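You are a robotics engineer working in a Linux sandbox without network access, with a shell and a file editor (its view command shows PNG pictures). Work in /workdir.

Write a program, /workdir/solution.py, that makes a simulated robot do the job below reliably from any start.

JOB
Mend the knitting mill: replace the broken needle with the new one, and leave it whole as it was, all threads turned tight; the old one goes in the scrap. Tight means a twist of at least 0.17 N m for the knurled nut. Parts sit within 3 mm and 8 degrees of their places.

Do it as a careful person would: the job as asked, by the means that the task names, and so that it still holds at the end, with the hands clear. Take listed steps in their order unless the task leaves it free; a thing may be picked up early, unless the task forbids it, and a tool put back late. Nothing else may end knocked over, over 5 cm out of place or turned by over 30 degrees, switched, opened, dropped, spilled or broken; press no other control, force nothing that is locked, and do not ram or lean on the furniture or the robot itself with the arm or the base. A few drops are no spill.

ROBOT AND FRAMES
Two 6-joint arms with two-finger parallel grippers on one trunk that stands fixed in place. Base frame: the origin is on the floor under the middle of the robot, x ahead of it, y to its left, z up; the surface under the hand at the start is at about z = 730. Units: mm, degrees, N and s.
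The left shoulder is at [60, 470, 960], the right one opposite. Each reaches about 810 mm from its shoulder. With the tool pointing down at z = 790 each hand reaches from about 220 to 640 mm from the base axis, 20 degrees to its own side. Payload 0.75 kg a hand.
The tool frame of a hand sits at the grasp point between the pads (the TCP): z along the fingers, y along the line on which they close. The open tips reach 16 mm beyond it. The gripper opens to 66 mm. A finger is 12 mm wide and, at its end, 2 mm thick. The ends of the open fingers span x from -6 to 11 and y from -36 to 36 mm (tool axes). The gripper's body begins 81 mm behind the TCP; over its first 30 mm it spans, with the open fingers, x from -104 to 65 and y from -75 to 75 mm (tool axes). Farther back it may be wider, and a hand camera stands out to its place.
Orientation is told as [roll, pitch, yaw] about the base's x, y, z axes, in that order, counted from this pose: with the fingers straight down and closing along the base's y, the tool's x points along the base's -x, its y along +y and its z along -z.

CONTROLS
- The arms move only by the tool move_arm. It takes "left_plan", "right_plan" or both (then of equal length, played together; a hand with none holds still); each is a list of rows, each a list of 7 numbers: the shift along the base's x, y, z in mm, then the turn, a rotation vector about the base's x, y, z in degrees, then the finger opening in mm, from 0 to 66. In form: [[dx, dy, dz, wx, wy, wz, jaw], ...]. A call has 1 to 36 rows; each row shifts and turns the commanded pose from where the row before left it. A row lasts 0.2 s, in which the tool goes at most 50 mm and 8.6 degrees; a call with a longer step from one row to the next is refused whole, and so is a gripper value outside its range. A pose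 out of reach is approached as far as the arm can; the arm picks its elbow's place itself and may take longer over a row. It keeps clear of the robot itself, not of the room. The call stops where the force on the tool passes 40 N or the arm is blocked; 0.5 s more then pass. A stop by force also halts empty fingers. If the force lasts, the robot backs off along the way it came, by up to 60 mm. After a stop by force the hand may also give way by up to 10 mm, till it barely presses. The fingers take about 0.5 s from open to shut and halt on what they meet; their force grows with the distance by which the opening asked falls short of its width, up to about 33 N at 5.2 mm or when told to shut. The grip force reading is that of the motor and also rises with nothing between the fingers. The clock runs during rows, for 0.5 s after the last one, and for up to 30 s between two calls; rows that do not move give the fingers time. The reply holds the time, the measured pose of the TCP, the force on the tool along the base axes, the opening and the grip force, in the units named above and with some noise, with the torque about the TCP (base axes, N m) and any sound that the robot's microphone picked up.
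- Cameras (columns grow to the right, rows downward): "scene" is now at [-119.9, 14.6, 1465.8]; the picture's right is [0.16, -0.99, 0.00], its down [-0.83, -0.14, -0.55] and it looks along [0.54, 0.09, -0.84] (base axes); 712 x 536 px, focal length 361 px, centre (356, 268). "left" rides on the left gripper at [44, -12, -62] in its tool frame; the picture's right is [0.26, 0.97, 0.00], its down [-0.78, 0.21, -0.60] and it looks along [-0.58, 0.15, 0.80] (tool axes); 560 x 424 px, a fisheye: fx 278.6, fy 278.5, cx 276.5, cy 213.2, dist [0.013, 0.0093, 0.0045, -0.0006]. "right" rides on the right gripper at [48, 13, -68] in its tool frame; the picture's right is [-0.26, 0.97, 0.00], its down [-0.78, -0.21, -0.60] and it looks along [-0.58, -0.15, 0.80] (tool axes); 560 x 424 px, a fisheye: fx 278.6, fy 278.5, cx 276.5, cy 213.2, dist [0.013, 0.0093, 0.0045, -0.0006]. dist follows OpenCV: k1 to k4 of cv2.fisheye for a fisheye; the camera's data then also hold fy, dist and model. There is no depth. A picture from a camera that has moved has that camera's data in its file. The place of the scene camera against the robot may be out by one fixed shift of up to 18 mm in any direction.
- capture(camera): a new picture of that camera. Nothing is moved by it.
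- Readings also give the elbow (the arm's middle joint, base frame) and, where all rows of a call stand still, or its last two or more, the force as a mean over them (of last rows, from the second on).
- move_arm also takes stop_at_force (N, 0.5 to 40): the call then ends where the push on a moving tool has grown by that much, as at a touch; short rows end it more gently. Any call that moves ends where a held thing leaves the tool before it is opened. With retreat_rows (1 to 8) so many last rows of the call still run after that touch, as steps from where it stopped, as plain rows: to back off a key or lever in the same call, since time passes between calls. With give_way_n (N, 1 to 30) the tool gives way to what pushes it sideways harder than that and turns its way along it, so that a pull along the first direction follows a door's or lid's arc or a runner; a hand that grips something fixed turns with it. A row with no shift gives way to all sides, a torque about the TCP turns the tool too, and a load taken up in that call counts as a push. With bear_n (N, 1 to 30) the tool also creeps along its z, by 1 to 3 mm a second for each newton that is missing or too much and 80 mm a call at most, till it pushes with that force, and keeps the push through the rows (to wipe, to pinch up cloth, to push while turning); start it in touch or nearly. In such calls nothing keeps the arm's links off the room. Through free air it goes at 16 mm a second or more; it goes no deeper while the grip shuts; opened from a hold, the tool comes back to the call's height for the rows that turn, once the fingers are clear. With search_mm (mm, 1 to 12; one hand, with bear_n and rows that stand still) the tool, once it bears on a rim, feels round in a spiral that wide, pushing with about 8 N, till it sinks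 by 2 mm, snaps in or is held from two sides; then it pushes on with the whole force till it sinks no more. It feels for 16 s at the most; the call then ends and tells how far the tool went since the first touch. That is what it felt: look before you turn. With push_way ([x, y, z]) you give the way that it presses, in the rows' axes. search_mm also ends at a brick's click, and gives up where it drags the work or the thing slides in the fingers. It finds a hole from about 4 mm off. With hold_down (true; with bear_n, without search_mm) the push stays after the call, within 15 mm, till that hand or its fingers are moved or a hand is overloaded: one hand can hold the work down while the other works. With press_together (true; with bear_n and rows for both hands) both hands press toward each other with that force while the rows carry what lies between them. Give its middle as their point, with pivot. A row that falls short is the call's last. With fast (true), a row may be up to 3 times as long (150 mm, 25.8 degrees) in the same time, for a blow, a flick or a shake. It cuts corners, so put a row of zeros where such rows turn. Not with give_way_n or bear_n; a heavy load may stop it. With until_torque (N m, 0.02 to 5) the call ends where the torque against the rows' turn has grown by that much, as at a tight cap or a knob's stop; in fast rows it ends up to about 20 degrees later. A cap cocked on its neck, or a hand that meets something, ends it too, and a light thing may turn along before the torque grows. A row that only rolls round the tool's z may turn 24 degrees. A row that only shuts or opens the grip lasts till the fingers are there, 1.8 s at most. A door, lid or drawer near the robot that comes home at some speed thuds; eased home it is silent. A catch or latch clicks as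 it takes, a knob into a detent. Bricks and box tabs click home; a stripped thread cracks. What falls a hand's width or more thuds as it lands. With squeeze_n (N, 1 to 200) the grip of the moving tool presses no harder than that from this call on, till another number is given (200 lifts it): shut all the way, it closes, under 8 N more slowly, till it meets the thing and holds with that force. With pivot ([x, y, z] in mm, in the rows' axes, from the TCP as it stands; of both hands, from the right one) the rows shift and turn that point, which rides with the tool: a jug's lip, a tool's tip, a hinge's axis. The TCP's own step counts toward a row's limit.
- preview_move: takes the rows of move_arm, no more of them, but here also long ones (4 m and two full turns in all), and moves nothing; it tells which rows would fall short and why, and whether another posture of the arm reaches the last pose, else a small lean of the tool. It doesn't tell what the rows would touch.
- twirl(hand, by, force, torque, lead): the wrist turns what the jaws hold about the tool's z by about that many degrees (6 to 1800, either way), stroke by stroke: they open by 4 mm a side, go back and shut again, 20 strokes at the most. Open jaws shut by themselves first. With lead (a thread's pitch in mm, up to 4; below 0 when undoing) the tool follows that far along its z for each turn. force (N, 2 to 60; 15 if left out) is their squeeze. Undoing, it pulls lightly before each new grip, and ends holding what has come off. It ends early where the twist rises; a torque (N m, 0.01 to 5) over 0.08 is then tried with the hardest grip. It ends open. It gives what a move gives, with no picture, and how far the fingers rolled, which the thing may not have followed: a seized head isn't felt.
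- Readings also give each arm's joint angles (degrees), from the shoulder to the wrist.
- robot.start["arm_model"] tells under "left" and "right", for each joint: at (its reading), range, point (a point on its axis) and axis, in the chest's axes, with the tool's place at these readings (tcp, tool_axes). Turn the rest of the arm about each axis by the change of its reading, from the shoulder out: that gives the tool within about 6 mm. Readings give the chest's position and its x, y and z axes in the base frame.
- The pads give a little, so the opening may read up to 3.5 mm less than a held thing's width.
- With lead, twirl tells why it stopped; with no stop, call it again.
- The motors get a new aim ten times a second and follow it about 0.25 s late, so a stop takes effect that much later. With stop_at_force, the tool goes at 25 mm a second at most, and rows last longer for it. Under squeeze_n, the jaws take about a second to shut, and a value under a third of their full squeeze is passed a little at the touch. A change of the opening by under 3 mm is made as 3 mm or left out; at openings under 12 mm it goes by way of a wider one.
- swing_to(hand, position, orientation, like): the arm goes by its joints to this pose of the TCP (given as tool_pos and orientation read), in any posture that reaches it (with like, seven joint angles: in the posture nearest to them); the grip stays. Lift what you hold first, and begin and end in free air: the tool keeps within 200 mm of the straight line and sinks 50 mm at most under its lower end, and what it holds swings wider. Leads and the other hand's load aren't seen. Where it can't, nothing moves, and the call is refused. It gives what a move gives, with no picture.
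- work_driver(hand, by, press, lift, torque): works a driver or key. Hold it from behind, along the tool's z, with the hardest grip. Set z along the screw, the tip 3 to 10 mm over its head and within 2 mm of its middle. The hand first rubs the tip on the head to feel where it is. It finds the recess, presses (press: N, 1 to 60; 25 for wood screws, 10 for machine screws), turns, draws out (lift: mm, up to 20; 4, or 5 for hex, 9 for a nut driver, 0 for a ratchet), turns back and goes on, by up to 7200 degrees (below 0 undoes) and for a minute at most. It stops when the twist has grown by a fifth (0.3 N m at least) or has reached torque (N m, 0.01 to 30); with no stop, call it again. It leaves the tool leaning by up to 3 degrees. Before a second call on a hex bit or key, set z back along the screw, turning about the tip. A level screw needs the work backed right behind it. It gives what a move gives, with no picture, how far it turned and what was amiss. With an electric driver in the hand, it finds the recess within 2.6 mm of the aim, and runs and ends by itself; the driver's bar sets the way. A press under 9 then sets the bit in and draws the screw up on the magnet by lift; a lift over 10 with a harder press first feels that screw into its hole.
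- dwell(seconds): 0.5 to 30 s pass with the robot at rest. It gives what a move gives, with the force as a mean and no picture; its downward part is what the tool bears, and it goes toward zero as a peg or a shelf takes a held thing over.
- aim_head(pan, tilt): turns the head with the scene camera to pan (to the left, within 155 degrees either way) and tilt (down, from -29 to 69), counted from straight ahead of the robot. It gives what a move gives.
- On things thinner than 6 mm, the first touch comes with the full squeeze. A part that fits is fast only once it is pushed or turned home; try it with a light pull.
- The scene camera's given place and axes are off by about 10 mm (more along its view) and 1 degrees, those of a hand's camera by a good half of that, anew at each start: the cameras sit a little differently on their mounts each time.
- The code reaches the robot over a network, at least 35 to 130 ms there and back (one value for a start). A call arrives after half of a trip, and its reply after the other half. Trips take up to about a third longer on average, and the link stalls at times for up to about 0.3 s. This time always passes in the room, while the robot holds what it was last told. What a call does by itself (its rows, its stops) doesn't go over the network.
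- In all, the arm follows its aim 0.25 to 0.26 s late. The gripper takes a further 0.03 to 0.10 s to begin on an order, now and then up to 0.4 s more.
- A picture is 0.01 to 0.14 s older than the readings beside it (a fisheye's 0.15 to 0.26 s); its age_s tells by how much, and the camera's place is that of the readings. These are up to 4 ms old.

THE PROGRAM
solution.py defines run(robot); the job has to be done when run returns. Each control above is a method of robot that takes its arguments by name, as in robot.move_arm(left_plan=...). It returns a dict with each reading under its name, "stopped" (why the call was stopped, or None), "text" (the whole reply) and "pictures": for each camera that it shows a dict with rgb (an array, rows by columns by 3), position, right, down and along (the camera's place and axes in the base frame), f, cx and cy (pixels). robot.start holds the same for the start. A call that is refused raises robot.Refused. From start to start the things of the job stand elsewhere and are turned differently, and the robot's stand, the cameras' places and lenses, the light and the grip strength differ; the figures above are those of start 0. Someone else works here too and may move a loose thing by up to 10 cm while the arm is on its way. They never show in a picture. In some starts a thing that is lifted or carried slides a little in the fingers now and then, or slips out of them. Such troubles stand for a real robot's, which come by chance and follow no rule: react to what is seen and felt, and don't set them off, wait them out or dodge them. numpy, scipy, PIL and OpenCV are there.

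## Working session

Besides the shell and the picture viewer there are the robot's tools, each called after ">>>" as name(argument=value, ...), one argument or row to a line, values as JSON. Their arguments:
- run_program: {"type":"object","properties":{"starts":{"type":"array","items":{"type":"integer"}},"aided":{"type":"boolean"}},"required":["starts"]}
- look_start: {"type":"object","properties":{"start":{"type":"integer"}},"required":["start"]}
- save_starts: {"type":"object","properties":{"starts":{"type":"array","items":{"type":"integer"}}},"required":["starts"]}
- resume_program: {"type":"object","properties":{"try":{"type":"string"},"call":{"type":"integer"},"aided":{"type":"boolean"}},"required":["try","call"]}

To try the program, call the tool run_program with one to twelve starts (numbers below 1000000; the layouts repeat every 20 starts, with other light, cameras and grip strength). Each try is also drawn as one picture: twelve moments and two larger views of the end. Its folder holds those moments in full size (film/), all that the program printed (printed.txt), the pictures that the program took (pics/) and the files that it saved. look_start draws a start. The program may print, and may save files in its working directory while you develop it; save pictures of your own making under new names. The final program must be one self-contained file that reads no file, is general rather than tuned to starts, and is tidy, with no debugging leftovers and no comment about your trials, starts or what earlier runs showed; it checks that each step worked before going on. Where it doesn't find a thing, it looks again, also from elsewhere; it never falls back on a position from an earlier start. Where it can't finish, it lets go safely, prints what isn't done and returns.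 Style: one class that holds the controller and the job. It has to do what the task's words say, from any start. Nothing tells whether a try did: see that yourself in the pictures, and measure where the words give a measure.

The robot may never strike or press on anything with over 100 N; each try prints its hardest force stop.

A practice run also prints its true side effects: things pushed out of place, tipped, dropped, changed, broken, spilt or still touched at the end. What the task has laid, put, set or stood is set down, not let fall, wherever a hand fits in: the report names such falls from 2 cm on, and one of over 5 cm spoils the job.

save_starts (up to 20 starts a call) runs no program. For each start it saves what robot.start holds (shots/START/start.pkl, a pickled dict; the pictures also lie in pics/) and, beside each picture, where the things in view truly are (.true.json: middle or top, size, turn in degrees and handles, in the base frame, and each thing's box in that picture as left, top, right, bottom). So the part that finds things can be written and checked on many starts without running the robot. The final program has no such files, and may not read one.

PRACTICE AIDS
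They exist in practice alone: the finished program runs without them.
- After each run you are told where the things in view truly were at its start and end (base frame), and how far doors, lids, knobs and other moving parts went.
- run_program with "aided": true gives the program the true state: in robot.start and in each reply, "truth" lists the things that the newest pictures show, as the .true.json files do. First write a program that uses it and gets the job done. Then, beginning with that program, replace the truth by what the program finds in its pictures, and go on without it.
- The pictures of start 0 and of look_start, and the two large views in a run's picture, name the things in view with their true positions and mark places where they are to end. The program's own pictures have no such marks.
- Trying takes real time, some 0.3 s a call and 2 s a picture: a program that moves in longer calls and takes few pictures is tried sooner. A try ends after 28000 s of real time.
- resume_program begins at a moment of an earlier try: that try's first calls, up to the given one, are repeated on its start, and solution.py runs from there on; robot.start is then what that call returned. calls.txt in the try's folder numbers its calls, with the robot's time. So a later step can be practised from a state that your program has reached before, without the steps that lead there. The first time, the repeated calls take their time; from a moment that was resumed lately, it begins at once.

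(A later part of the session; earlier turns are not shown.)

>>> run_program(
  starts=[106,109,110,111,114,115,116,117,118,100,103,113],
  aided=true,
)

```text
start 106: the program ran to its end; ended at 920 s after 509 calls; force stops 0; side effects: none; picture: runs/032_start106/film.png
truly, at the start (base frame, mm): knitting mill middle [380.0, -39.0, 779.0], turned -81.0 degrees; needle middle [385.0, -92.0, 816.0], turned -81.0 degrees; needle middle [410.0, -81.0, 816.0], turned -51.0 degrees; needle middle [427.0, -59.0, 816.0], turned -21.0 degrees; needle middle [430.0, -31.0, 816.0], turned 9.0 degrees; needle middle [419.0, -5.0, 816.0], turned 39.0 degrees; needle middle [396.0, 11.0, 816.0], turned 69.0 degrees; needle middle [368.0, 14.0, 816.0], turned 99.0 degrees; needle middle [343.0, 3.0, 816.0], turned 129.0 degrees; needle middle [520.0, -250.0, 774.0], turned -87.0 degrees; needle middle [323.0, -47.0, 816.0], turned -171.0 degrees; needle middle [334.0, -73.0, 816.0], turned -141.0 degrees; needle middle [357.0, -89.0, 816.0], turned -111.0 degrees; needle ring middle [377.0, -39.0, 828.0], turned -81.0 degrees; yarn guide middle [457.0, -27.0, 825.0], turned -81.0 degrees; knurled nut middle [362.0, 54.0, 830.0], turned -81.0 degrees
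truly, at the end (base frame, mm): knitting mill middle [379.0, -43.0, 779.0], turned -80.0 degrees; needle middle [385.0, -96.0, 816.0], turned -80.0 degrees; needle middle [410.0, -84.0, 816.0], turned -50.0 degrees; needle middle [426.0, -61.0, 816.0], turned -20.0 degrees; needle middle [429.0, -34.0, 816.0], turned 10.0 degrees; needle middle [417.0, -9.0, 816.0], turned 40.0 degrees; needle middle [394.0, 7.0, 816.0], turned 70.0 degrees; needle middle [366.0, 10.0, 816.0], turned 100.0 degrees; needle middle [341.0, -3.0, 816.0], turned 130.0 degrees; needle middle [325.0, -25.0, 816.0], turned 160.0 degrees; needle middle [323.0, -53.0, 816.0], turned -170.0 degrees; needle middle [335.0, -78.0, 816.0], turned -140.0 degrees; needle middle [358.0, -94.0, 816.0], turned -110.0 degrees; needle ring middle [376.0, -44.0, 828.0], turned -80.0 degrees; yarn guide middle [456.0, -29.0, 825.0], turned -80.0 degrees; knurled nut middle [359.0, 49.0, 830.0], turned 17.0 degrees
The mill is mended.

start 109: the program ran to its end; ended at 909 s after 519 calls; force stops 0; side effects: none; picture: runs/032_start109/film.png
truly, at the start (base frame, mm): knitting mill middle [390.0, -6.0, 779.0], turned -75.0 degrees; needle middle [401.0, -60.0, 816.0], turned -75.0 degrees; needle middle [425.0, -46.0, 816.0], turned -45.0 degrees; needle middle [439.0, -21.0, 816.0], turned -15.0 degrees; needle middle [439.0, 7.0, 816.0], turned 15.0 degrees; needle middle [425.0, 31.0, 816.0], turned 45.0 degrees; needle middle [401.0, 45.0, 816.0], turned 75.0 degrees; needle middle [373.0, 45.0, 816.0], turned 105.0 degrees; needle middle [349.0, 31.0, 816.0], turned 135.0 degrees; needle middle [477.0, -222.0, 774.0], turned -79.0 degrees; needle middle [335.0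, -21.0, 816.0], turned -165.0 degrees; needle middle [348.0, -45.0, 816.0], turned -135.0 degrees; needle middle [373.0, -59.0, 816.0], turned -105.0 degrees; needle ring middle [387.0, -7.0, 828.0], turned -75.0 degrees; yarn guide middle [466.0, 14.0, 825.0], turned -75.0 degrees; knurled nut middle [363.0, 84.0, 830.0], turned -75.0 degrees
truly, at the end (base frame, mm): knitting mill middle [390.0, -9.0, 779.0], turned -79.0 degrees; needle middle [397.0, -62.0, 816.0], turned -79.0 degrees; needle middle [422.0, -51.0, 816.0], turned -49.0 degrees; needle middle [437.0, -28.0, 816.0], turned -19.0 degrees; needle middle [439.0, 0.0, 816.0], turned 11.0 degrees; needle middle [428.0, 25.0, 816.0], turned 41.0 degrees; needle middle [405.0, 41.0, 816.0], turned 71.0 degrees; needle middle [377.0, 43.0, 816.0], turned 101.0 degrees; needle middle [352.0, 31.0, 816.0], turned 130.0 degrees; needle middle [336.0, 8.0, 816.0], turned 161.0 degrees; needle middle [334.0, -19.0, 816.0], turned -169.0 degrees; needle middle [346.0, -44.0, 816.0], turned -139.0 degrees; needle middle [369.0, -60.0, 816.0], turned -109.0 degrees; needle ring middle [387.0, -10.0, 828.0], turned -79.0 degrees; yarn guide middle [467.0, 6.0, 825.0], turned -79.0 degrees; knurled nut middle [369.0, 83.0, 830.0], turned 21.0 degrees
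The mill is mended.

start 110: the program ran to its end; ended at 914 s after 523 calls; force stops 0; side effects: none; picture: runs/032_start110/film.png
truly, at the start (base frame, mm): knitting mill middle [390.0, 7.0, 779.0], turned -100.0 degrees; needle middle [378.0, -46.0, 816.0], turned -100.0 degrees; needle middle [406.0, -44.0, 816.0], turned -70.0 degrees; needle middle [428.0, -27.0, 816.0], turned -40.0 degrees; needle middle [440.0, -2.0, 816.0], turned -10.0 degrees; needle middle [438.0, 26.0, 816.0], turned 20.0 degrees; needle middle [422.0, 49.0, 816.0], turned 50.0 degrees; needle middle [396.0, 60.0, 816.0], turned 80.0 degrees; needle middle [368.0, 58.0, 816.0], turned 110.0 degrees; needle middle [524.0, -211.0, 774.0], turned -85.0 degrees; needle middle [334.0, 16.0, 816.0], turned 170.0 degrees; needle middle [336.0, -12.0, 816.0], turned -160.0 degrees; needle middle [352.0, -34.0, 816.0], turned -130.0 degrees; needle ring middle [387.0, 7.0, 828.0], turned -100.0 degrees; yarn guide middle [467.0, -7.0, 825.0], turned -100.0 degrees; knurled nut middle [403.0, 100.0, 830.0], turned -100.0 degrees
truly, at the end (base frame, mm): knitting mill middle [389.0, 11.0, 779.0], turned -102.0 degrees; needle middle [375.0, -41.0, 816.0], turned -102.0 degrees; needle middle [403.0, -40.0, 816.0], turned -72.0 degrees; needle middle [426.0, -24.0, 816.0], turned -42.0 degrees; needle middle [438.0, 0.0, 816.0], turned -12.0 degrees; needle middle [437.0, 28.0, 816.0], turned 18.0 degrees; needle middle [422.0, 51.0, 816.0], turned 48.0 degrees; needle middle [397.0, 64.0, 816.0], turned 78.0 degrees; needle middle [369.0, 63.0, 816.0], turned 108.0 degrees; needle middle [346.0, 47.0, 816.0], turned 138.0 degrees; needle middle [333.0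, 23.0, 816.0], turned 168.0 degrees; needle middle [335.0, -5.0, 816.0], turned -162.0 degrees; needle middle [350.0, -29.0, 816.0], turned -130.0 degrees; needle ring middle [386.0, 12.0, 828.0], turned -102.0 degrees; yarn guide middle [466.0, -5.0, 825.0], turned -102.0 degrees; knurled nut middle [405.0, 103.0, 830.0], turned -8.0 degrees
The mill is mended.

start 111: the program ran to its end; ended at 900 s after 530 calls; force stops 0; side effects: none; picture: runs/032_start111/film.png
truly, at the start (base frame, mm): knitting mill middle [303.0, -30.0, 779.0], turned -67.0 degrees; needle middle [321.0, -81.0, 816.0], turned -67.0 degrees; needle middle [343.0, -64.0, 816.0], turned -37.0 degrees; needle middle [353.0, -38.0, 816.0], turned -7.0 degrees; needle middle [349.0, -10.0, 816.0], turned 23.0 degrees; needle middle [332.0, 11.0, 816.0], turned 53.0 degrees; needle middle [306.0, 22.0, 816.0], turned 83.0 degrees; needle middle [279.0, 18.0, 816.0], turned 113.0 degrees; needle middle [257.0, 1.0, 816.0], turned 143.0 degrees; needle middle [488.0, -229.0, 774.0], turned -91.0 degrees; needle middle [250.0, -53.0, 816.0], turned -157.0 degrees; needle middle [267.0, -75.0, 816.0], turned -127.0 degrees; needle middle [293.0, -85.0, 816.0], turned -97.0 degrees; needle ring middle [300.0, -32.0, 828.0], turned -67.0 degrees; yarn guide middle [375.0, 0.0, 825.0], turned -67.0 degrees; knurled nut middle [263.0, 55.0, 830.0], turned -67.0 degrees
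truly, at the end (base frame, mm): knitting mill middle [299.0, -41.0, 779.0], turned -79.0 degrees; needle middle [306.0, -94.0, 816.0], turned -79.0 degrees; needle middle [331.0, -82.0, 816.0], turned -49.0 degrees; needle middle [347.0, -59.0, 816.0], turned -19.0 degrees; needle middle [349.0, -31.0, 816.0], turned 11.0 degrees; needle middle [337.0, -6.0, 816.0], turned 41.0 degrees; needle middle [313.0, 10.0, 816.0], turned 71.0 degrees; needle middle [285.0, 11.0, 816.0], turned 101.0 degrees; needle middle [261.0, -1.0, 816.0], turned 131.0 degrees; needle middle [245.0, -24.0, 816.0], turned 161.0 degrees; needle middle [243.0, -52.0, 816.0], turned -169.0 degrees; needle middle [255.0, -77.0, 816.0], turned -139.0 degrees; needle middle [278.0, -92.0, 816.0], turned -109.0 degrees; needle ring middle [295.0, -41.0, 828.0], turned -79.0 degrees; yarn guide middle [376.0, -26.0, 825.0], turned -79.0 degrees; knurled nut middle [278.0, 51.0, 830.0], turned 48.0 degrees
The mill is mended.

start 114: the program ran to its end; ended at 980 s after 580 calls; force stops 0; side effects: none; picture: runs/032_start114/film.png
truly, at the start (base frame, mm): knitting mill middle [303.0, 33.0, 779.0], turned -67.0 degrees; needle middle [321.0, -18.0, 816.0], turned -67.0 degrees; needle middle [343.0, -1.0, 816.0], turned -37.0 degrees; needle middle [354.0, 25.0, 816.0], turned -7.0 degrees; needle middle [350.0, 53.0, 816.0], turned 23.0 degrees; needle middle [333.0, 75.0, 816.0], turned 53.0 degrees; needle middle [307.0, 85.0, 816.0], turned 83.0 degrees; needle middle [279.0, 81.0, 816.0], turned 113.0 degrees; needle middle [257.0, 64.0, 816.0], turned 143.0 degrees; needle middle [520.0, -283.0, 774.0], turned -94.0 degrees; needle middle [250.0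, 11.0, 816.0], turned -157.0 degrees; needle middle [268.0, -11.0, 816.0], turned -127.0 degrees; needle middle [293.0, -22.0, 816.0], turned -97.0 degrees; needle ring middle [300.0, 32.0, 828.0], turned -67.0 degrees; yarn guide middle [375.0, 63.0, 825.0], turned -67.0 degrees; knurled nut middle [264.0, 118.0, 830.0], turned -67.0 degrees
truly, at the end (base frame, mm): knitting mill middle [302.0, 34.0, 779.0], turned -68.0 degrees; needle middle [319.0, -17.0, 816.0], turned -68.0 degrees; needle middle [342.0, -1.0, 816.0], turned -38.0 degrees; needle middle [353.0, 25.0, 816.0], turned -8.0 degrees; needle middle [349.0, 53.0, 816.0], turned 22.0 degrees; needle middle [333.0, 75.0, 816.0], turned 52.0 degrees; needle middle [307.0, 86.0, 816.0], turned 82.0 degrees; needle middle [280.0, 83.0, 816.0], turned 112.0 degrees; needle middle [257.0, 66.0, 816.0], turned 141.0 degrees; needle middle [246.0, 41.0, 816.0], turned 172.0 degrees; needle middle [250.0, 13.0, 816.0], turned -158.0 degrees; needle middle [266.0, -9.0, 816.0], turned -128.0 degrees; needle middle [292.0, -20.0, 816.0], turned -99.0 degrees; needle ring middle [300.0, 33.0, 828.0], turned -69.0 degrees; yarn guide middle [375.0, 63.0, 825.0], turned -68.0 degrees; knurled nut middle [265.0, 121.0, 830.0], turned -65.0 degrees
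The mill is mended.

start 115: the program ran to its end; ended at 896 s after 517 calls; force stops 0; side effects: none; picture: runs/032_start115/film.png
truly, at the start (base frame, mm): knitting mill middle [328.0, -52.0, 779.0], turned -113.0 degrees; needle middle [304.0, -100.0, 816.0], turned -113.0 degrees; needle middle [332.0, -104.0, 816.0], turned -83.0 degrees; needle middle [358.0, -93.0, 816.0], turned -53.0 degrees; needle middle [375.0, -71.0, 816.0], turned -23.0 degrees; needle middle [379.0, -44.0, 816.0], turned 7.0 degrees; needle middle [368.0, -18.0, 816.0], turned 37.0 degrees; needle middle [346.0, -1.0, 816.0], turned 67.0 degrees; needle middle [319.0, 3.0, 816.0], turned 97.0 degrees; needle middle [484.0, -265.0, 774.0], turned -106.0 degrees; needle middle [276.0, -29.0, 816.0], turned 157.0 degrees; needle middle [272.0, -57.0, 816.0], turned -173.0 degrees; needle middle [282.0, -83.0, 816.0], turned -143.0 degrees; needle ring middle [325.0, -50.0, 828.0], turned -113.0 degrees; yarn guide middle [401.0, -82.0, 825.0], turned -113.0 degrees; knurled nut middle [362.0, 36.0, 830.0], turned -113.0 degrees
truly, at the end (base frame, mm): knitting mill middle [324.0, -54.0, 779.0], turned -112.0 degrees; needle middle [301.0, -103.0, 816.0], turned -112.0 degrees; needle middle [328.0, -106.0, 816.0], turned -82.0 degrees; needle middle [354.0, -95.0, 816.0], turned -52.0 degrees; needle middle [371.0, -73.0, 816.0], turned -22.0 degrees; needle middle [374.0, -45.0, 816.0], turned 8.0 degrees; needle middle [363.0, -19.0, 816.0], turned 38.0 degrees; needle middle [340.0, -3.0, 816.0], turned 68.0 degrees; needle middle [312.0, 0.0, 816.0], turned 98.0 degrees; needle middle [287.0, -10.0, 816.0], turned 128.0 degrees; needle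 middle [270.0, -33.0, 816.0], turned 158.0 degrees; needle middle [267.0, -61.0, 816.0], turned -172.0 degrees; needle middle [278.0, -86.0, 816.0], turned -142.0 degrees; needle ring middle [321.0, -53.0, 828.0], turned -111.0 degrees; yarn guide middle [396.0, -83.0, 825.0], turned -112.0 degrees; knurled nut middle [355.0, 35.0, 830.0], turned -49.0 degrees
The mill is mended.

start 116: the program ran to its end; ended at 943 s after 523 calls; force stops 0; side effects: none; picture: runs/032_start116/film.png
truly, at the start (base frame, mm): knitting mill middle [315.0, -37.0, 779.0], turned -83.0 degrees; needle middle [318.0, -91.0, 816.0], turned -83.0 degrees; needle middle [344.0, -80.0, 816.0], turned -53.0 degrees; needle middle [361.0, -58.0, 816.0], turned -23.0 degrees; needle middle [365.0, -31.0, 816.0], turned 7.0 degrees; needle middle [355.0, -5.0, 816.0], turned 37.0 degrees; needle middle [333.0, 12.0, 816.0], turned 67.0 degrees; needle middle [305.0, 16.0, 816.0], turned 97.0 degrees; needle middle [279.0, 6.0, 816.0], turned 127.0 degrees; needle middle [505.0, -306.0, 774.0], turned -108.0 degrees; needle middle [258.0, -44.0, 816.0], turned -173.0 degrees; needle middle [269.0, -70.0, 816.0], turned -143.0 degrees; needle middle [290.0, -87.0, 816.0], turned -113.0 degrees; needle ring middle [312.0, -37.0, 828.0], turned -83.0 degrees; yarn guide middle [393.0, -27.0, 825.0], turned -83.0 degrees; knurled nut middle [300.0, 56.0, 830.0], turned -83.0 degrees
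truly, at the end (base frame, mm): knitting mill middle [312.0, -37.0, 779.0], turned -87.0 degrees; needle middle [312.0, -91.0, 816.0], turned -87.0 degrees; needle middle [338.0, -82.0, 816.0], turned -57.0 degrees; needle middle [357.0, -61.0, 816.0], turned -27.0 degrees; needle middle [363.0, -34.0, 816.0], turned 3.0 degrees; needle middle [354.0, -8.0, 816.0], turned 33.0 degrees; needle middle [333.0, 11.0, 816.0], turned 63.0 degrees; needle middle [306.0, 16.0, 816.0], turned 93.0 degrees; needle middle [279.0, 8.0, 816.0], turned 123.0 degrees; needle middle [261.0, -13.0, 816.0], turned 153.0 degrees; needle middle [255.0, -40.0, 816.0], turned -177.0 degrees; needle middle [264.0, -67.0, 816.0], turned -147.0 degrees; needle middle [285.0, -85.0, 816.0], turned -117.0 degrees; needle ring middle [309.0, -38.0, 828.0], turned -87.0 degrees; yarn guide middle [390.0, -33.0, 825.0], turned -87.0 degrees; knurled nut middle [304.0, 57.0, 830.0], turned -8.0 degrees
survey: row 7 steps farther than a row can; nothing moved
survey: the left arm was stopped on its way
The mill is mended.

start 117: the program ran to its end; ended at 1004 s after 610 calls; force stops 0; side effects: none; picture: runs/032_start117/film.png
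truly, at the start (base frame, mm): knitting mill middle [323.0, -269.0, 779.0], turned -84.0 degrees; needle middle [326.0, -323.0, 816.0], turned -84.0 degrees; needle middle [352.0, -313.0, 816.0], turned -54.0 degrees; needle middle [369.0, -291.0, 816.0], turned -24.0 degrees; needle middle [374.0, -263.0, 816.0], turned 6.0 degrees; needle middle [364.0, -237.0, 816.0], turned 36.0 degrees; needle middle [342.0, -220.0, 816.0], turned 66.0 degrees; needle middle [314.0, -215.0, 816.0], turned 96.0 degrees; needle middle [288.0, -225.0, 816.0], turned 126.0 degrees; needle middle [527.0, -314.0, 774.0], turned -92.0 degrees; needle middle [266.0, -275.0, 816.0], turned -174.0 degrees; needle middle [276.0, -301.0, 816.0], turned -144.0 degrees; needle middle [298.0, -318.0, 816.0], turned -114.0 degrees; needle ring middle [320.0, -269.0, 828.0], turned -84.0 degrees; yarn guide middle [401.0, -260.0, 825.0], turned -84.0 degrees; knurled nut middle [310.0, -176.0, 830.0], turned -84.0 degrees
truly, at the end (base frame, mm): knitting mill middle [317.0, -267.0, 779.0], turned -86.0 degrees; needle middle [318.0, -321.0, 816.0], turned -86.0 degrees; needle middle [344.0, -312.0, 816.0], turned -56.0 degrees; needle middle [368.0, -264.0, 816.0], turned 4.0 degrees; needle middle [359.0, -238.0, 816.0], turned 34.0 degrees; needle middle [338.0, -220.0, 816.0], turned 64.0 degrees; needle middle [311.0, -214.0, 816.0], turned 94.0 degrees; needle middle [284.0, -223.0, 816.0], turned 124.0 degrees; needle middle [266.0, -244.0, 816.0], turned 154.0 degrees; needle middle [260.0, -272.0, 816.0], turned -176.0 degrees; needle middle [269.0, -298.0, 816.0], turned -146.0 degrees; needle middle [290.0, -316.0, 816.0], turned -116.0 degrees; needle ring middle [314.0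, -268.0, 828.0], turned 94.0 degrees; yarn guide middle [395.0, -262.0, 825.0], turned -86.0 degrees; knurled nut middle [308.0, -174.0, 830.0], turned 160.0 degrees; knurled nut middle [320.0, -361.0, 830.0], turned 36.0 degrees
fit_guide: the guide won't go into its seat
The mill is mended.

start 118: the program ran to its end; ended at 938 s after 523 calls; force stops 0; side effects: none; picture: runs/032_start118/film.png
truly, at the start (base frame, mm): knitting mill middle [293.0, -32.0, 779.0], turned -53.0 degrees; needle middle [323.0, -77.0, 816.0], turned -53.0 degrees; needle middle [340.0, -55.0, 816.0], turned -23.0 degrees; needle middle [344.0, -27.0, 816.0], turned 7.0 degrees; needle middle [333.0, -1.0, 816.0], turned 37.0 degrees; needle middle [311.0, 16.0, 816.0], turned 67.0 degrees; needle middle [283.0, 20.0, 816.0], turned 97.0 degrees; needle middle [258.0, 9.0, 816.0], turned 127.0 degrees; needle middle [240.0, -13.0, 816.0], turned 157.0 degrees; needle middle [532.0, -215.0, 774.0], turned -79.0 degrees; needle middle [247.0, -67.0, 816.0], turned -143.0 degrees; needle middle [269.0, -84.0, 816.0], turned -113.0 degrees; needle middle [297.0, -87.0, 816.0], turned -83.0 degrees; needle ring middle [290.0, -34.0, 828.0], turned -53.0 degrees; yarn guide middle [355.0, 15.0, 825.0], turned -53.0 degrees; knurled nut middle [233.0, 41.0, 830.0], turned -53.0 degrees
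truly, at the end (base frame, mm): knitting mill middle [293.0, -33.0, 779.0], turned -60.0 degrees; needle middle [317.0, -82.0, 816.0], turned -60.0 degrees; needle middle [337.0, -62.0, 816.0], turned -30.0 degrees; needle middle [344.0, -35.0, 816.0], turned 0.0 degrees; needle middle [337.0, -8.0, 816.0], turned 30.0 degrees; needle middle [317.0, 11.0, 816.0], turned 60.0 degrees; needle middle [291.0, 19.0, 816.0], turned 90.0 degrees; needle middle [264.0, 11.0, 816.0], turned 120.0 degrees; needle middle [244.0, -8.0, 816.0], turned 150.0 degrees; needle middle [237.0, -35.0, 816.0], turned -180.0 degrees; needle middle [244.0, -62.0, 816.0], turned -150.0 degrees; needle middle [264.0, -82.0, 816.0], turned -120.0 degrees; needle middle [290.0, -89.0, 816.0], turned -90.0 degrees; needle ring middle [291.0, -36.0, 828.0], turned -60.0 degrees; yarn guide middle [361.0, 6.0, 825.0], turned -60.0 degrees; knurled nut middle [243.0, 46.0, 830.0], turned 28.0 degrees
The mill is mended.

start 100: the program ran to its end; ended at 924 s after 538 calls; force stops 0; side effects: none; picture: runs/032_start100/film.png
truly, at the start (base frame, mm): knitting mill middle [319.0, 18.0, 779.0], turned -95.0 degrees; needle middle [311.0, -35.0, 816.0], turned -95.0 degrees; needle middle [339.0, -30.0, 816.0], turned -65.0 degrees; needle middle [360.0, -12.0, 816.0], turned -35.0 degrees; needle middle [369.0, 14.0, 816.0], turned -5.0 degrees; needle middle [364.0, 42.0, 816.0], turned 25.0 degrees; needle middle [346.0, 63.0, 816.0], turned 55.0 degrees; needle middle [320.0, 72.0, 816.0], turned 85.0 degrees; needle middle [292.0, 67.0, 816.0], turned 115.0 degrees; needle middle [473.0, -269.0, 774.0], turned -82.0 degrees; needle middle [262.0, 23.0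, 816.0], turned 175.0 degrees; needle middle [267.0, -5.0, 816.0], turned -155.0 degrees; needle middle [285.0, -26.0, 816.0], turned -125.0 degrees; needle ring middle [315.0, 19.0, 828.0], turned -95.0 degrees; yarn guide middle [397.0, 12.0, 825.0], turned -95.0 degrees; knurled nut middle [323.0, 112.0, 830.0], turned -95.0 degrees
truly, at the end (base frame, mm): knitting mill middle [317.0, 13.0, 779.0], turned -96.0 degrees; needle middle [307.0, -40.0, 816.0], turned -96.0 degrees; needle middle [335.0, -36.0, 816.0], turned -67.0 degrees; needle middle [357.0, -19.0, 816.0], turned -36.0 degrees; needle middle [367.0, 7.0, 816.0], turned -6.0 degrees; needle middle [363.0, 35.0, 816.0], turned 24.0 degrees; needle middle [345.0, 56.0, 816.0], turned 54.0 degrees; needle middle [320.0, 66.0, 816.0], turned 84.0 degrees; needle middle [292.0, 62.0, 816.0], turned 114.0 degrees; needle middle [270.0, 45.0, 816.0], turned 144.0 degrees; needle middle [260.0, 19.0, 816.0], turned 174.0 degrees; needle middle [264.0, -8.0, 816.0], turned -156.0 degrees; needle middle [281.0, -30.0, 816.0], turned -126.0 degrees; needle ring middle [314.0, 12.0, 828.0], turned -96.0 degrees; yarn guide middle [394.0, 4.0, 825.0], turned -96.0 degrees; knurled nut middle [324.0, 107.0, 830.0], turned -48.0 degrees
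The mill is mended.

start 103: the program ran to its end; ended at 943 s after 552 calls; force stops 0; side effects: none; picture: runs/032_start103/film.png
truly, at the start (base frame, mm): knitting mill middle [299.0, -39.0, 779.0], turned -52.0 degrees; needle middle [329.0, -84.0, 816.0], turned -52.0 degrees; needle middle [346.0, -61.0, 816.0], turned -22.0 degrees; needle middle [350.0, -34.0, 816.0], turned 8.0 degrees; needle middle [339.0, -8.0, 816.0], turned 38.0 degrees; needle middle [317.0, 9.0, 816.0], turned 68.0 degrees; needle middle [289.0, 13.0, 816.0], turned 98.0 degrees; needle middle [263.0, 2.0, 816.0], turned 128.0 degrees; needle middle [246.0, -20.0, 816.0], turned 158.0 degrees; needle middle [516.0, -87.0, 774.0], turned -77.0 degrees; needle middle [253.0, -74.0, 816.0], turned -142.0 degrees; needle middle [275.0, -91.0, 816.0], turned -112.0 degrees; needle middle [303.0, -94.0, 816.0], turned -82.0 degrees; needle ring middle [296.0, -41.0, 828.0], turned -52.0 degrees; yarn guide middle [361.0, 9.0, 825.0], turned -52.0 degrees; knurled nut middle [239.0, 34.0, 830.0], turned -52.0 degrees
truly, at the end (base frame, mm): knitting mill middle [289.0, -36.0, 779.0], turned -62.0 degrees; needle middle [312.0, -85.0, 816.0], turned -62.0 degrees; needle middle [333.0, -66.0, 816.0], turned -32.0 degrees; needle middle [340.0, -39.0, 816.0], turned -2.0 degrees; needle middle [334.0, -12.0, 816.0], turned 28.0 degrees; needle middle [315.0, 8.0, 816.0], turned 60.0 degrees; needle middle [288.0, 16.0, 816.0], turned 88.0 degrees; needle middle [261.0, 9.0, 816.0], turned 118.0 degrees; needle middle [241.0, -10.0, 816.0], turned 148.0 degrees; needle middle [233.0, -36.0, 816.0], turned 178.0 degrees; needle middle [239.0, -63.0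, 816.0], turned -152.0 degrees; needle middle [258.0, -83.0, 816.0], turned -122.0 degrees; needle middle [285.0, -92.0, 816.0], turned -92.0 degrees; needle ring middle [286.0, -37.0, 828.0], turned -62.0 degrees; yarn guide middle [358.0, 1.0, 825.0], turned -62.0 degrees; knurled nut middle [242.0, 45.0, 830.0], turned 8.0 degrees
The mill is mended.

start 113: the program ran to its end; ended at 953 s after 533 calls; force stops 0; side effects: none; picture: runs/032_start113/film.png
truly, at the start (base frame, mm): knitting mill middle [312.0, 84.0, 779.0], turned -93.0 degrees; needle middle [306.0, 31.0, 816.0], turned -93.0 degrees; needle middle [334.0, 36.0, 816.0], turned -63.0 degrees; needle middle [354.0, 55.0, 816.0], turned -33.0 degrees; needle middle [363.0, 82.0, 816.0], turned -3.0 degrees; needle middle [357.0, 109.0, 816.0], turned 27.0 degrees; needle middle [338.0, 130.0, 816.0], turned 57.0 degrees; needle middle [312.0, 138.0, 816.0], turned 87.0 degrees; needle middle [284.0, 133.0, 816.0], turned 117.0 degrees; needle middle [525.0, -206.0, 774.0], turned -95.0 degrees; needle middle [255.0, 87.0, 816.0], turned 177.0 degrees; needle middle [261.0, 60.0, 816.0], turned -153.0 degrees; needle middle [280.0, 39.0, 816.0], turned -123.0 degrees; needle ring middle [309.0, 84.0, 828.0], turned -93.0 degrees; yarn guide middle [390.0, 80.0, 825.0], turned -93.0 degrees; knurled nut middle [314.0, 178.0, 830.0], turned -93.0 degrees
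truly, at the end (base frame, mm): knitting mill middle [313.0, 87.0, 779.0], turned -90.0 degrees; needle middle [310.0, 33.0, 816.0], turned -90.0 degrees; needle middle [337.0, 40.0, 816.0], turned -60.0 degrees; needle middle [357.0, 60.0, 816.0], turned -30.0 degrees; needle middle [364.0, 87.0, 816.0], turned 0.0 degrees; needle middle [357.0, 114.0, 816.0], turned 30.0 degrees; needle middle [337.0, 133.0, 816.0], turned 60.0 degrees; needle middle [310.0, 140.0, 816.0], turned 90.0 degrees; needle middle [283.0, 133.0, 816.0], turned 120.0 degrees; needle middle [263.0, 113.0, 816.0], turned 150.0 degrees; needle middle [256.0, 86.0, 816.0], turned -180.0 degrees; needle middle [264.0, 60.0, 816.0], turned -150.0 degrees; needle middle [283.0, 40.0, 816.0], turned -120.0 degrees; needle ring middle [310.0, 87.0, 828.0], turned -90.0 degrees; yarn guide middle [392.0, 87.0, 825.0], turned -90.0 degrees; knurled nut middle [310.0, 181.0, 830.0], turned -41.0 degrees
The mill is mended.
```

```bash
cd /workdir; sed -n 1,22p runs/032_start116/notes.txt | cut -c1-330; grep -c . runs/032_start*/notes.txt | tr '\n' ' '; echo; grep -h " ! " runs/032_start*/notes.txt | sed 's/^ *[0-9]* *[0-9]* *//; s/t: [0-9.]*//' | cut -c1-150 | sort | uniq -c; grep -n "hand_over\|spot" runs/032_start*/notes.txt | grep -v "scene spot" | cut -c1-150
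```

```text
  1    2 pic 0 left left True 0.94 0.72 [ 3.3 -1.2 -8.4 -0.1  0.2  0.2]
  2    4 pic 1 right right True 0.91 0.67 [-1.8  8.3  4.1  0.  -0.2 -0.2]
  9   17 pic 2 scene spot mill True [326. -37. 730.  -0.  -0.   6.]
  9   18 pic 2 scene spot tray True [513. 190. 730.   0.   0. 119.]
  9   18 pic 2 scene spot stand True [ 521. -305.  730.    0.    0.   74.]
 11   24 pic 3 left left True 0.92 0.68 [-0.1  0.   0.1  0.   0.   0. ]
 11   26 pic 3 left mill True 0.82 0.75 [-10.5  -3.8   0.5  -0.4  -1.3   3.1]
 11   26 TROUBLE Refused('row 7 steps farther than a row can; nothing moved') ['survey', 'face', 'travel', 'follow', 'follow', 'play', 'call', 'call', '_answer']
 11   26 == mark trouble t 19.8
 12   30 == mark recovered t 27.5
 13   32 pic 4 left left True 0.86 0.59 [-0.  0.  0. -0.  0. -0.]
 14   33 pic 5 right right True 0.98 0.82 [-0. -0.  0. -0. -0. -0.]
 15   34 pic 6 scene mill True 0.81 0.82 [ 0.2 -0.   0.1 -0.  -0.1 -0.1]
 15   34 pic 6 scene tray True 0.8 0.96 [-0.2 -0.6 -0.7  0.1  0.  -0.1]
 15   34 pic 6 scene stand True 0.75 0.78 [-0.1 -0.  -0.1  0.   0.  -1.1]
 17   40 pic 7 left left True 0.76 0.57 [-0.  0.  0. -0. -0.  0.]
 17   40 pic 7 left mill True 0.77 0.72 [ 0.3 -1.2  0.5 -0.1 -0.1  0.1]
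 18   42   ! move_arm ['t: 38.2', 'left hand out of reach, approached as far as the arm can: row 9 (row 9: joint 6 at its end (1 is at the shoulder); short by 1.0 mm and 6.0 degrees)']
 18   42 TROUBLE Trouble('the left arm was stopped on its way') ['survey', 'face', 'travel']
 18   42 == mark trouble t 38.2
 21   49 == mark recovered t 49.9
 22   51 pic 8 left left True 0.99 0.78 [ 0.  0.  0.  0. -0.  0.]
runs/032_start100/notes.txt:258 runs/032_start103/notes.txt:252 runs/032_start106/notes.txt:244 runs/032_start109/notes.txt:251 runs/032_start110/notes.txt:272 runs/032_start111/notes.txt:256 runs/032_start113/notes.txt:260 runs/032_start114/notes.txt:281 runs/032_start115/notes.txt:268 runs/032_start116/notes.txt:284 runs/032_start117/notes.txt:353 runs/032_start118/notes.txt:255 
     12 ! move_arm ['', 'heard: pop']
     12 ! move_arm ['', 'heard: snap']
      1 ! move_arm ['', 'left hand out of reach, approached as far as the arm can: row 9 (row 9: joint 6 at its end (1 is at the shoulder); short by 1.0 mm an
runs/032_start113/notes.txt:129:235  727 hand_over new needle left [ 390.  -45. 1000.   27.   42.  -70.]
runs/032_start113/notes.txt:130:235  727 == mark hand_over t 452.9
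runs/032_start113/notes.txt:134:246  755 hand_over new needle right [ 342.  -25. 1000.   49.   18. -102.]
runs/032_start113/notes.txt:135:246  755 == mark hand_over t 475.3
runs/032_start117/notes.txt:109:194  625 hand_over old needle left [ 349.   19. 1000.   41.   23.  -91.]
runs/032_start117/notes.txt:110:194  625 == mark hand_over t 380.2
```

```bash
cd /workdir; awk '/mark do_up_nut right nut/{f=1} f' runs/032_start117/notes.txt | cut -c1-170 | head -90
```

```text
472 1450 == mark do_up_nut right nut t 831.7
472 1450 grip right guide [ 0.  0. 54.  0.  8.  0.] [ 35.  23. 102.  -8.  60. -54.]
475 1460 pic 73 right mill True 0.71 0.58 [-0.8 -0.6 -0.6 -0.1  0.1  0.1]
479 1470   draw -0.0 [-0.5 -0.1  5.3  0.   0.2  0. ] [0.6, 0.9, -9.0] 14.8
480 1472   draw -0.0 [-0.2 -0.2 16.  -0.   0.2  0.1] [-1.1, 0.3, -9.6] 14.8
481 1474   draw -0.0 [-0.8  0.  20.8 -0.1  0.1  0. ] [0.7, -0.3, -8.6] 14.8
484 1482 pic 74 right mill True 0.83 0.7 [-0.5 -0.4 -0.2 -0.   0.1  0.1]
484 1483 pic 74 right guide True 0.63 0.79 [-6.5 -1.3 -6.6 -1.5  5.8 -0.7]
486 1485 pic 75 right mill True 0.86 0.74 [ 0.1 -0.1  0.1 -0.   0.   0. ]
486 1486 pic 75 right guide True 0.62 0.7 [-0.7 -0.  -0.  -0.   0.6 -0.1]
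486 1486 sink guide (15, 2, 20) [-0.8  0.2 24.  -0.   0.7  0.1]
487 1488   sink 0.0 [-0.3  0.1 18.5  0.  -0.1 -0.1] [3.2, 1.4, 11.4]
488 1492   sink 0.0 [-0.3  0.1 18.5  0.  -0.1  0.1] [1.8, 1.6, 12.5]
489 1496   sink 2.0 [ 0.9  0.2 17.8  0.1 -0.5  0.1] [0.9, 0.3, 12.9]
491 1500 pic 76 right mill True 0.9 0.78 [ 0. -0.  0. -0.  0. -0.]
491 1500 pic 76 right guide True 0.57 0.72 [-0.3 -0.  -0.  -0.1  0.3 -0. ]
493 1504 sink guide (15, 2, 20) [-0.7  0.2 23.1  0.1  0.1  0. ]
494 1506   sink 0.0 [-0.4 -0.5 18.7  0.1 -0.1 -0. ] [2.8, 2.5, 11.5]
495 1508   sink 0.0 [-0.  -0.4 18.5  0.1 -0.1 -0. ] [-13.6, -10.0, 5.7]
496 1512   sink 2.0 [ 1.2 -0.6 17.6 -0.  -0.4  0. ] [-11.1, -6.4, 8.8]
498 1516 pic 77 right mill True 0.89 0.8 [-0.  -0.1 -0.  -0.   0.   0. ]
498 1516 pic 77 right guide True 0.61 0.72 [-0.1 -0.  -0.  -0.   0.1 -0. ]
499 1519 sink guide (15, 2, 20) [ 0.6  0.6 24.8  0.1 -0.1 -0.1]
500 1522   sink 0.0 [-0.8 -0.3 19.1 -0.1  0.1 -0.2] [1.7, 0.5, 7.2]
501 1525   sink 0.0 [-0.4 -0.4 18.8 -0.1  0.  -0.2] [0.5, 0.7, 11.2]
502 1531   sink 2.0 [ 2.1 -0.4 16.9  0.2 -0.6  0.2] [-3.3, -0.5, 10.8]
503 1534   sink 2.0 [ 1.8 -0.4 17.3  0.2 -0.3 -0.1] [-6.6, -3.0, 11.0]
505 1539 pic 78 right mill True 0.89 0.78 [-0.1 -0.1  0.  -0.   0.   0. ]
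505 1539 pic 78 right guide True 0.63 0.67 [-0.1  0.  -0.   0.   0.1 -0. ]
507 1543 sink guide (15, 2, 20) [-0.3 -0.1 23.  -0.1 -0.2 -0.1]
508 1546   sink 0.0 [ 0.1 -0.  18.7 -0.  -0.4 -0.1] [-5.9, -2.7, 9.9]
509 1549   sink 0.0 [ 0.4 -0.1 18.5  0.2 -0.3  0.1] [-10.0, -4.5, 8.6]
510 1552   sink 2.0 [ 1.3 -0.  18.1  0.2 -0.4  0.1] [-9.0, -6.7, 11.6]
512 1556 pic 79 right mill True 0.88 0.78 [ 0.   0.1 -0.  -0.   0.  -0. ]
512 1557 pic 79 right guide True 0.57 0.71 [-0. -0. -0. -0.  0. -0.]
514 1560 sink guide (15, 2, 20) [-0.6 -0.4 23.5 -0.   0.2  0. ]
515 1561   sink 0.0 [ 0.9  0.5 19.   0.2 -0.1 -0. ] [1.0, -0.6, 9.0]
516 1564   sink 0.0 [ 0.9  0.5 19.   0.2 -0.1 -0. ] [2.1, 0.0, 8.2]
517 1567   sink 2.0 [ 2.3  0.3 18.   0.2 -0.5 -0. ] [-2.8, -3.1, 11.0]
519 1571 pic 80 right mill True 0.85 0.75 [ 0.1 -0.   0.1 -0.   0.  -0. ]
519 1571 pic 80 right guide True 0.54 0.63 [-0. -0.  0. -0.  0.  0.]
519 1571 sink guide (15, 2, 20) [ 0.  -0.6 23.2 -0.1  0.1 -0.1]
520 1573   sink 0.0 [ 2.  -0.4 19.2  0.1 -0.3 -0.1] [1.4, 1.5, 10.1]
521 1576   sink 0.0 [ 2.  -0.4 19.1  0.1 -0.3  0.1] [-0.4, -1.4, 11.6]
522 1579   sink 2.0 [ 2.5 -0.3 18.8  0.  -0.5 -0. ] [-2.6, -2.2, 13.9]
524 1582 pic 81 right mill True 0.87 0.79 [ 0. -0. -0. -0.  0. -0.]
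524 1583 pic 81 right guide True 0.66 0.71 [ 0.3 -1.7 -0.1 -1.5 -0.2 -0.7]
526 1586 sink guide (15, 2, 20) [ 0.4 -0.7 23.9 -0.1 -0.1 -0. ]
527 1588   sink 0.0 [-0.1  0.1 19.3 -0.1  0.   0.1] [0.0, -0.9, 8.2]
528 1592   sink 0.0 [-0.   0.1 19.3  0.2  0.1  0.2] [0.9, -0.3, 12.2]
529 1595   sink 2.0 [ 1.8 -0.  18.1  0.2 -0.4 -0.1] [1.8, -1.1, 13.6]
531 1599 pic 82 right mill True 0.88 0.79 [-0.  -0.1 -0.  -0.   0.   0. ]
531 1599 pic 82 right guide True 0.66 0.71 [-0.1 -0.1  0.  -0.1  0.1  0. ]
532 1602 sink guide (15, 2, 20) [-0.6  0.5 25.1 -0.2  0.  -0.2]
533 1603   sink 0.0 [ 0.4 -0.1 19.4  0.1 -0.4  0.3] [1.8, 2.1, 5.8]
534 1606   sink 0.0 [ 0.6 -0.2 19.   0.  -0.4  0. ] [-3.0, -1.9, 9.1]
535 1609   sink 2.0 [ 1.2 -0.3 18.5  0.3 -0.5  0.3] [-1.7, -0.8, 14.0]
537 1613 pic 83 right mill True 0.87 0.77 [ 0.1  0.2  0.   0.  -0.  -0. ]
537 1613 pic 83 right guide True 0.59 0.69 [-0.  -0.1 -0.  -0.1  0.   0. ]
537 1613 sink guide (15, 2, 20) [-0.7 -0.2 24.2 -0.1  0.3 -0.1]
538 1616   sink 0.0 [ 0.2  0.7 19.4  0.1 -0.   0.3] [2.0, 1.3, 10.0]
539 1621   sink 0.0 [ 0.9  0.7 19.   0.1 -0.2  0.2] [-2.2, -2.8, 11.3]
540 1625   sink 2.0 [ 1.7  0.4 18.4  0.1 -0.4  0. ] [2.3, -1.2, 14.3]
542 1631 pic 84 right mill True 0.87 0.77 [-0. -0. -0. -0.  0.  0.]
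542 1632 pic 84 right guide True 0.54 0.57 [ 0.1 -0.  -0.  -0.  -0.1  0. ]
543 1634 sink guide (15, 2, 20) [-0.7 -0.2 24.1 -0.   0.1  0.5]
544 1637   sink 0.0 [ 1.  -0.1 18.8  0.2 -0.2 -0.2] [3.2, 1.8, 12.5]
545 1640   sink 0.0 [ 1.  -0.1 18.8  0.2 -0.2 -0.1] [-4.3, -4.1, 11.1]
546 1644   sink 2.0 [ 1.8 -0.3 18.4  0.3 -0.4  0.7] [3.0, -0.4, 15.3]
546 1644 TROUBLE Trouble("the guide won't go into its seat") ['fit_guide', 'seat', 'enter']
546 1644 == mark trouble t 923.9
547 1647   draw -0.0 [-1.5  0.4 30.4 -0.   0.1 -0. ] [0.7, 1.1, -8.7] 14.8
548 1649   draw -0.0 [-1.1 -1.2 42.5  0.  -0.  -0.2] [0.5, 0.7, -9.4] 14.8
549 1651   draw -0.0 [-1.2 -0.4 54.3  0.2  0.  -0.4] [2.3, -0.5, -8.9] 14.8
551 1654 pic 85 scene mill True 0.8 0.8 [-0.3 -1.6 -0.2  0.1 -0.1  0.2]
551 1655 pic 85 scene tray True 0.72 0.95 [-0.  -0.1  0.1  0.  -0.  -0. ]
551 1655 pic 85 scene stand True 0.85 0.96 [-0.1 -0.4  0.1 -0.   0.   0. ]
551 1655 == mark recovered t 930.9
553 1659 pic 86 right mill True 0.89 0.78 [-0.1 -0.  -0.2 -0.   0.   0. ]
553 1659 pic 86 right guide True 0.7 0.69 [ 0.   0.1 -7.4 -0.5 -2.2  0.3]
555 1662 pic 87 right mill True 0.86 0.72 [ 0.1  0.1  0.2  0.  -0.  -0. ]
555 1662 pic 87 right guide True 0.65 0.65 [ 0.2  0.1 -0.2  0.  -0.1  0. ]
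555 1662 sink guide (15, 2, 20) [ 0.1 -0.5 24.3  0.1 -0.1  0.2]
556 1664   sink 0.0 [ 0.4 -0.4 21.8  0.1 -0.1 -0.4] [0.8, -1.5, 11.9]
557 1667   sink 0.0 [ 2.2 -0.4 20.8  0.  -0.4 -0.3] [-1.1, -2.1, 13.1]
558 1670   sink 2.0 [ 4.2 -0.6 19.1  0.2 -0.9 -0.2] [-0.9, -3.0, 13.7]
559 1673   sink 2.0 [ 4.2 -0.5 19.1  0.2 -0.9 -0.2] [3.5, 0.2, 14.8]
561 1678 pic 88 right mill True 0.86 0.72 [ 0.  -0.1  0.  -0.  -0.   0. ]
561 1678 pic 88 right guide True 0.65 0.64 [ 0.1 -0.1 -0.1 -0.1 -0.   0. ]
562 1681 sink guide (15, 2, 20) [ 0.1 -0.  24.2  0.   0.   0. ]
```

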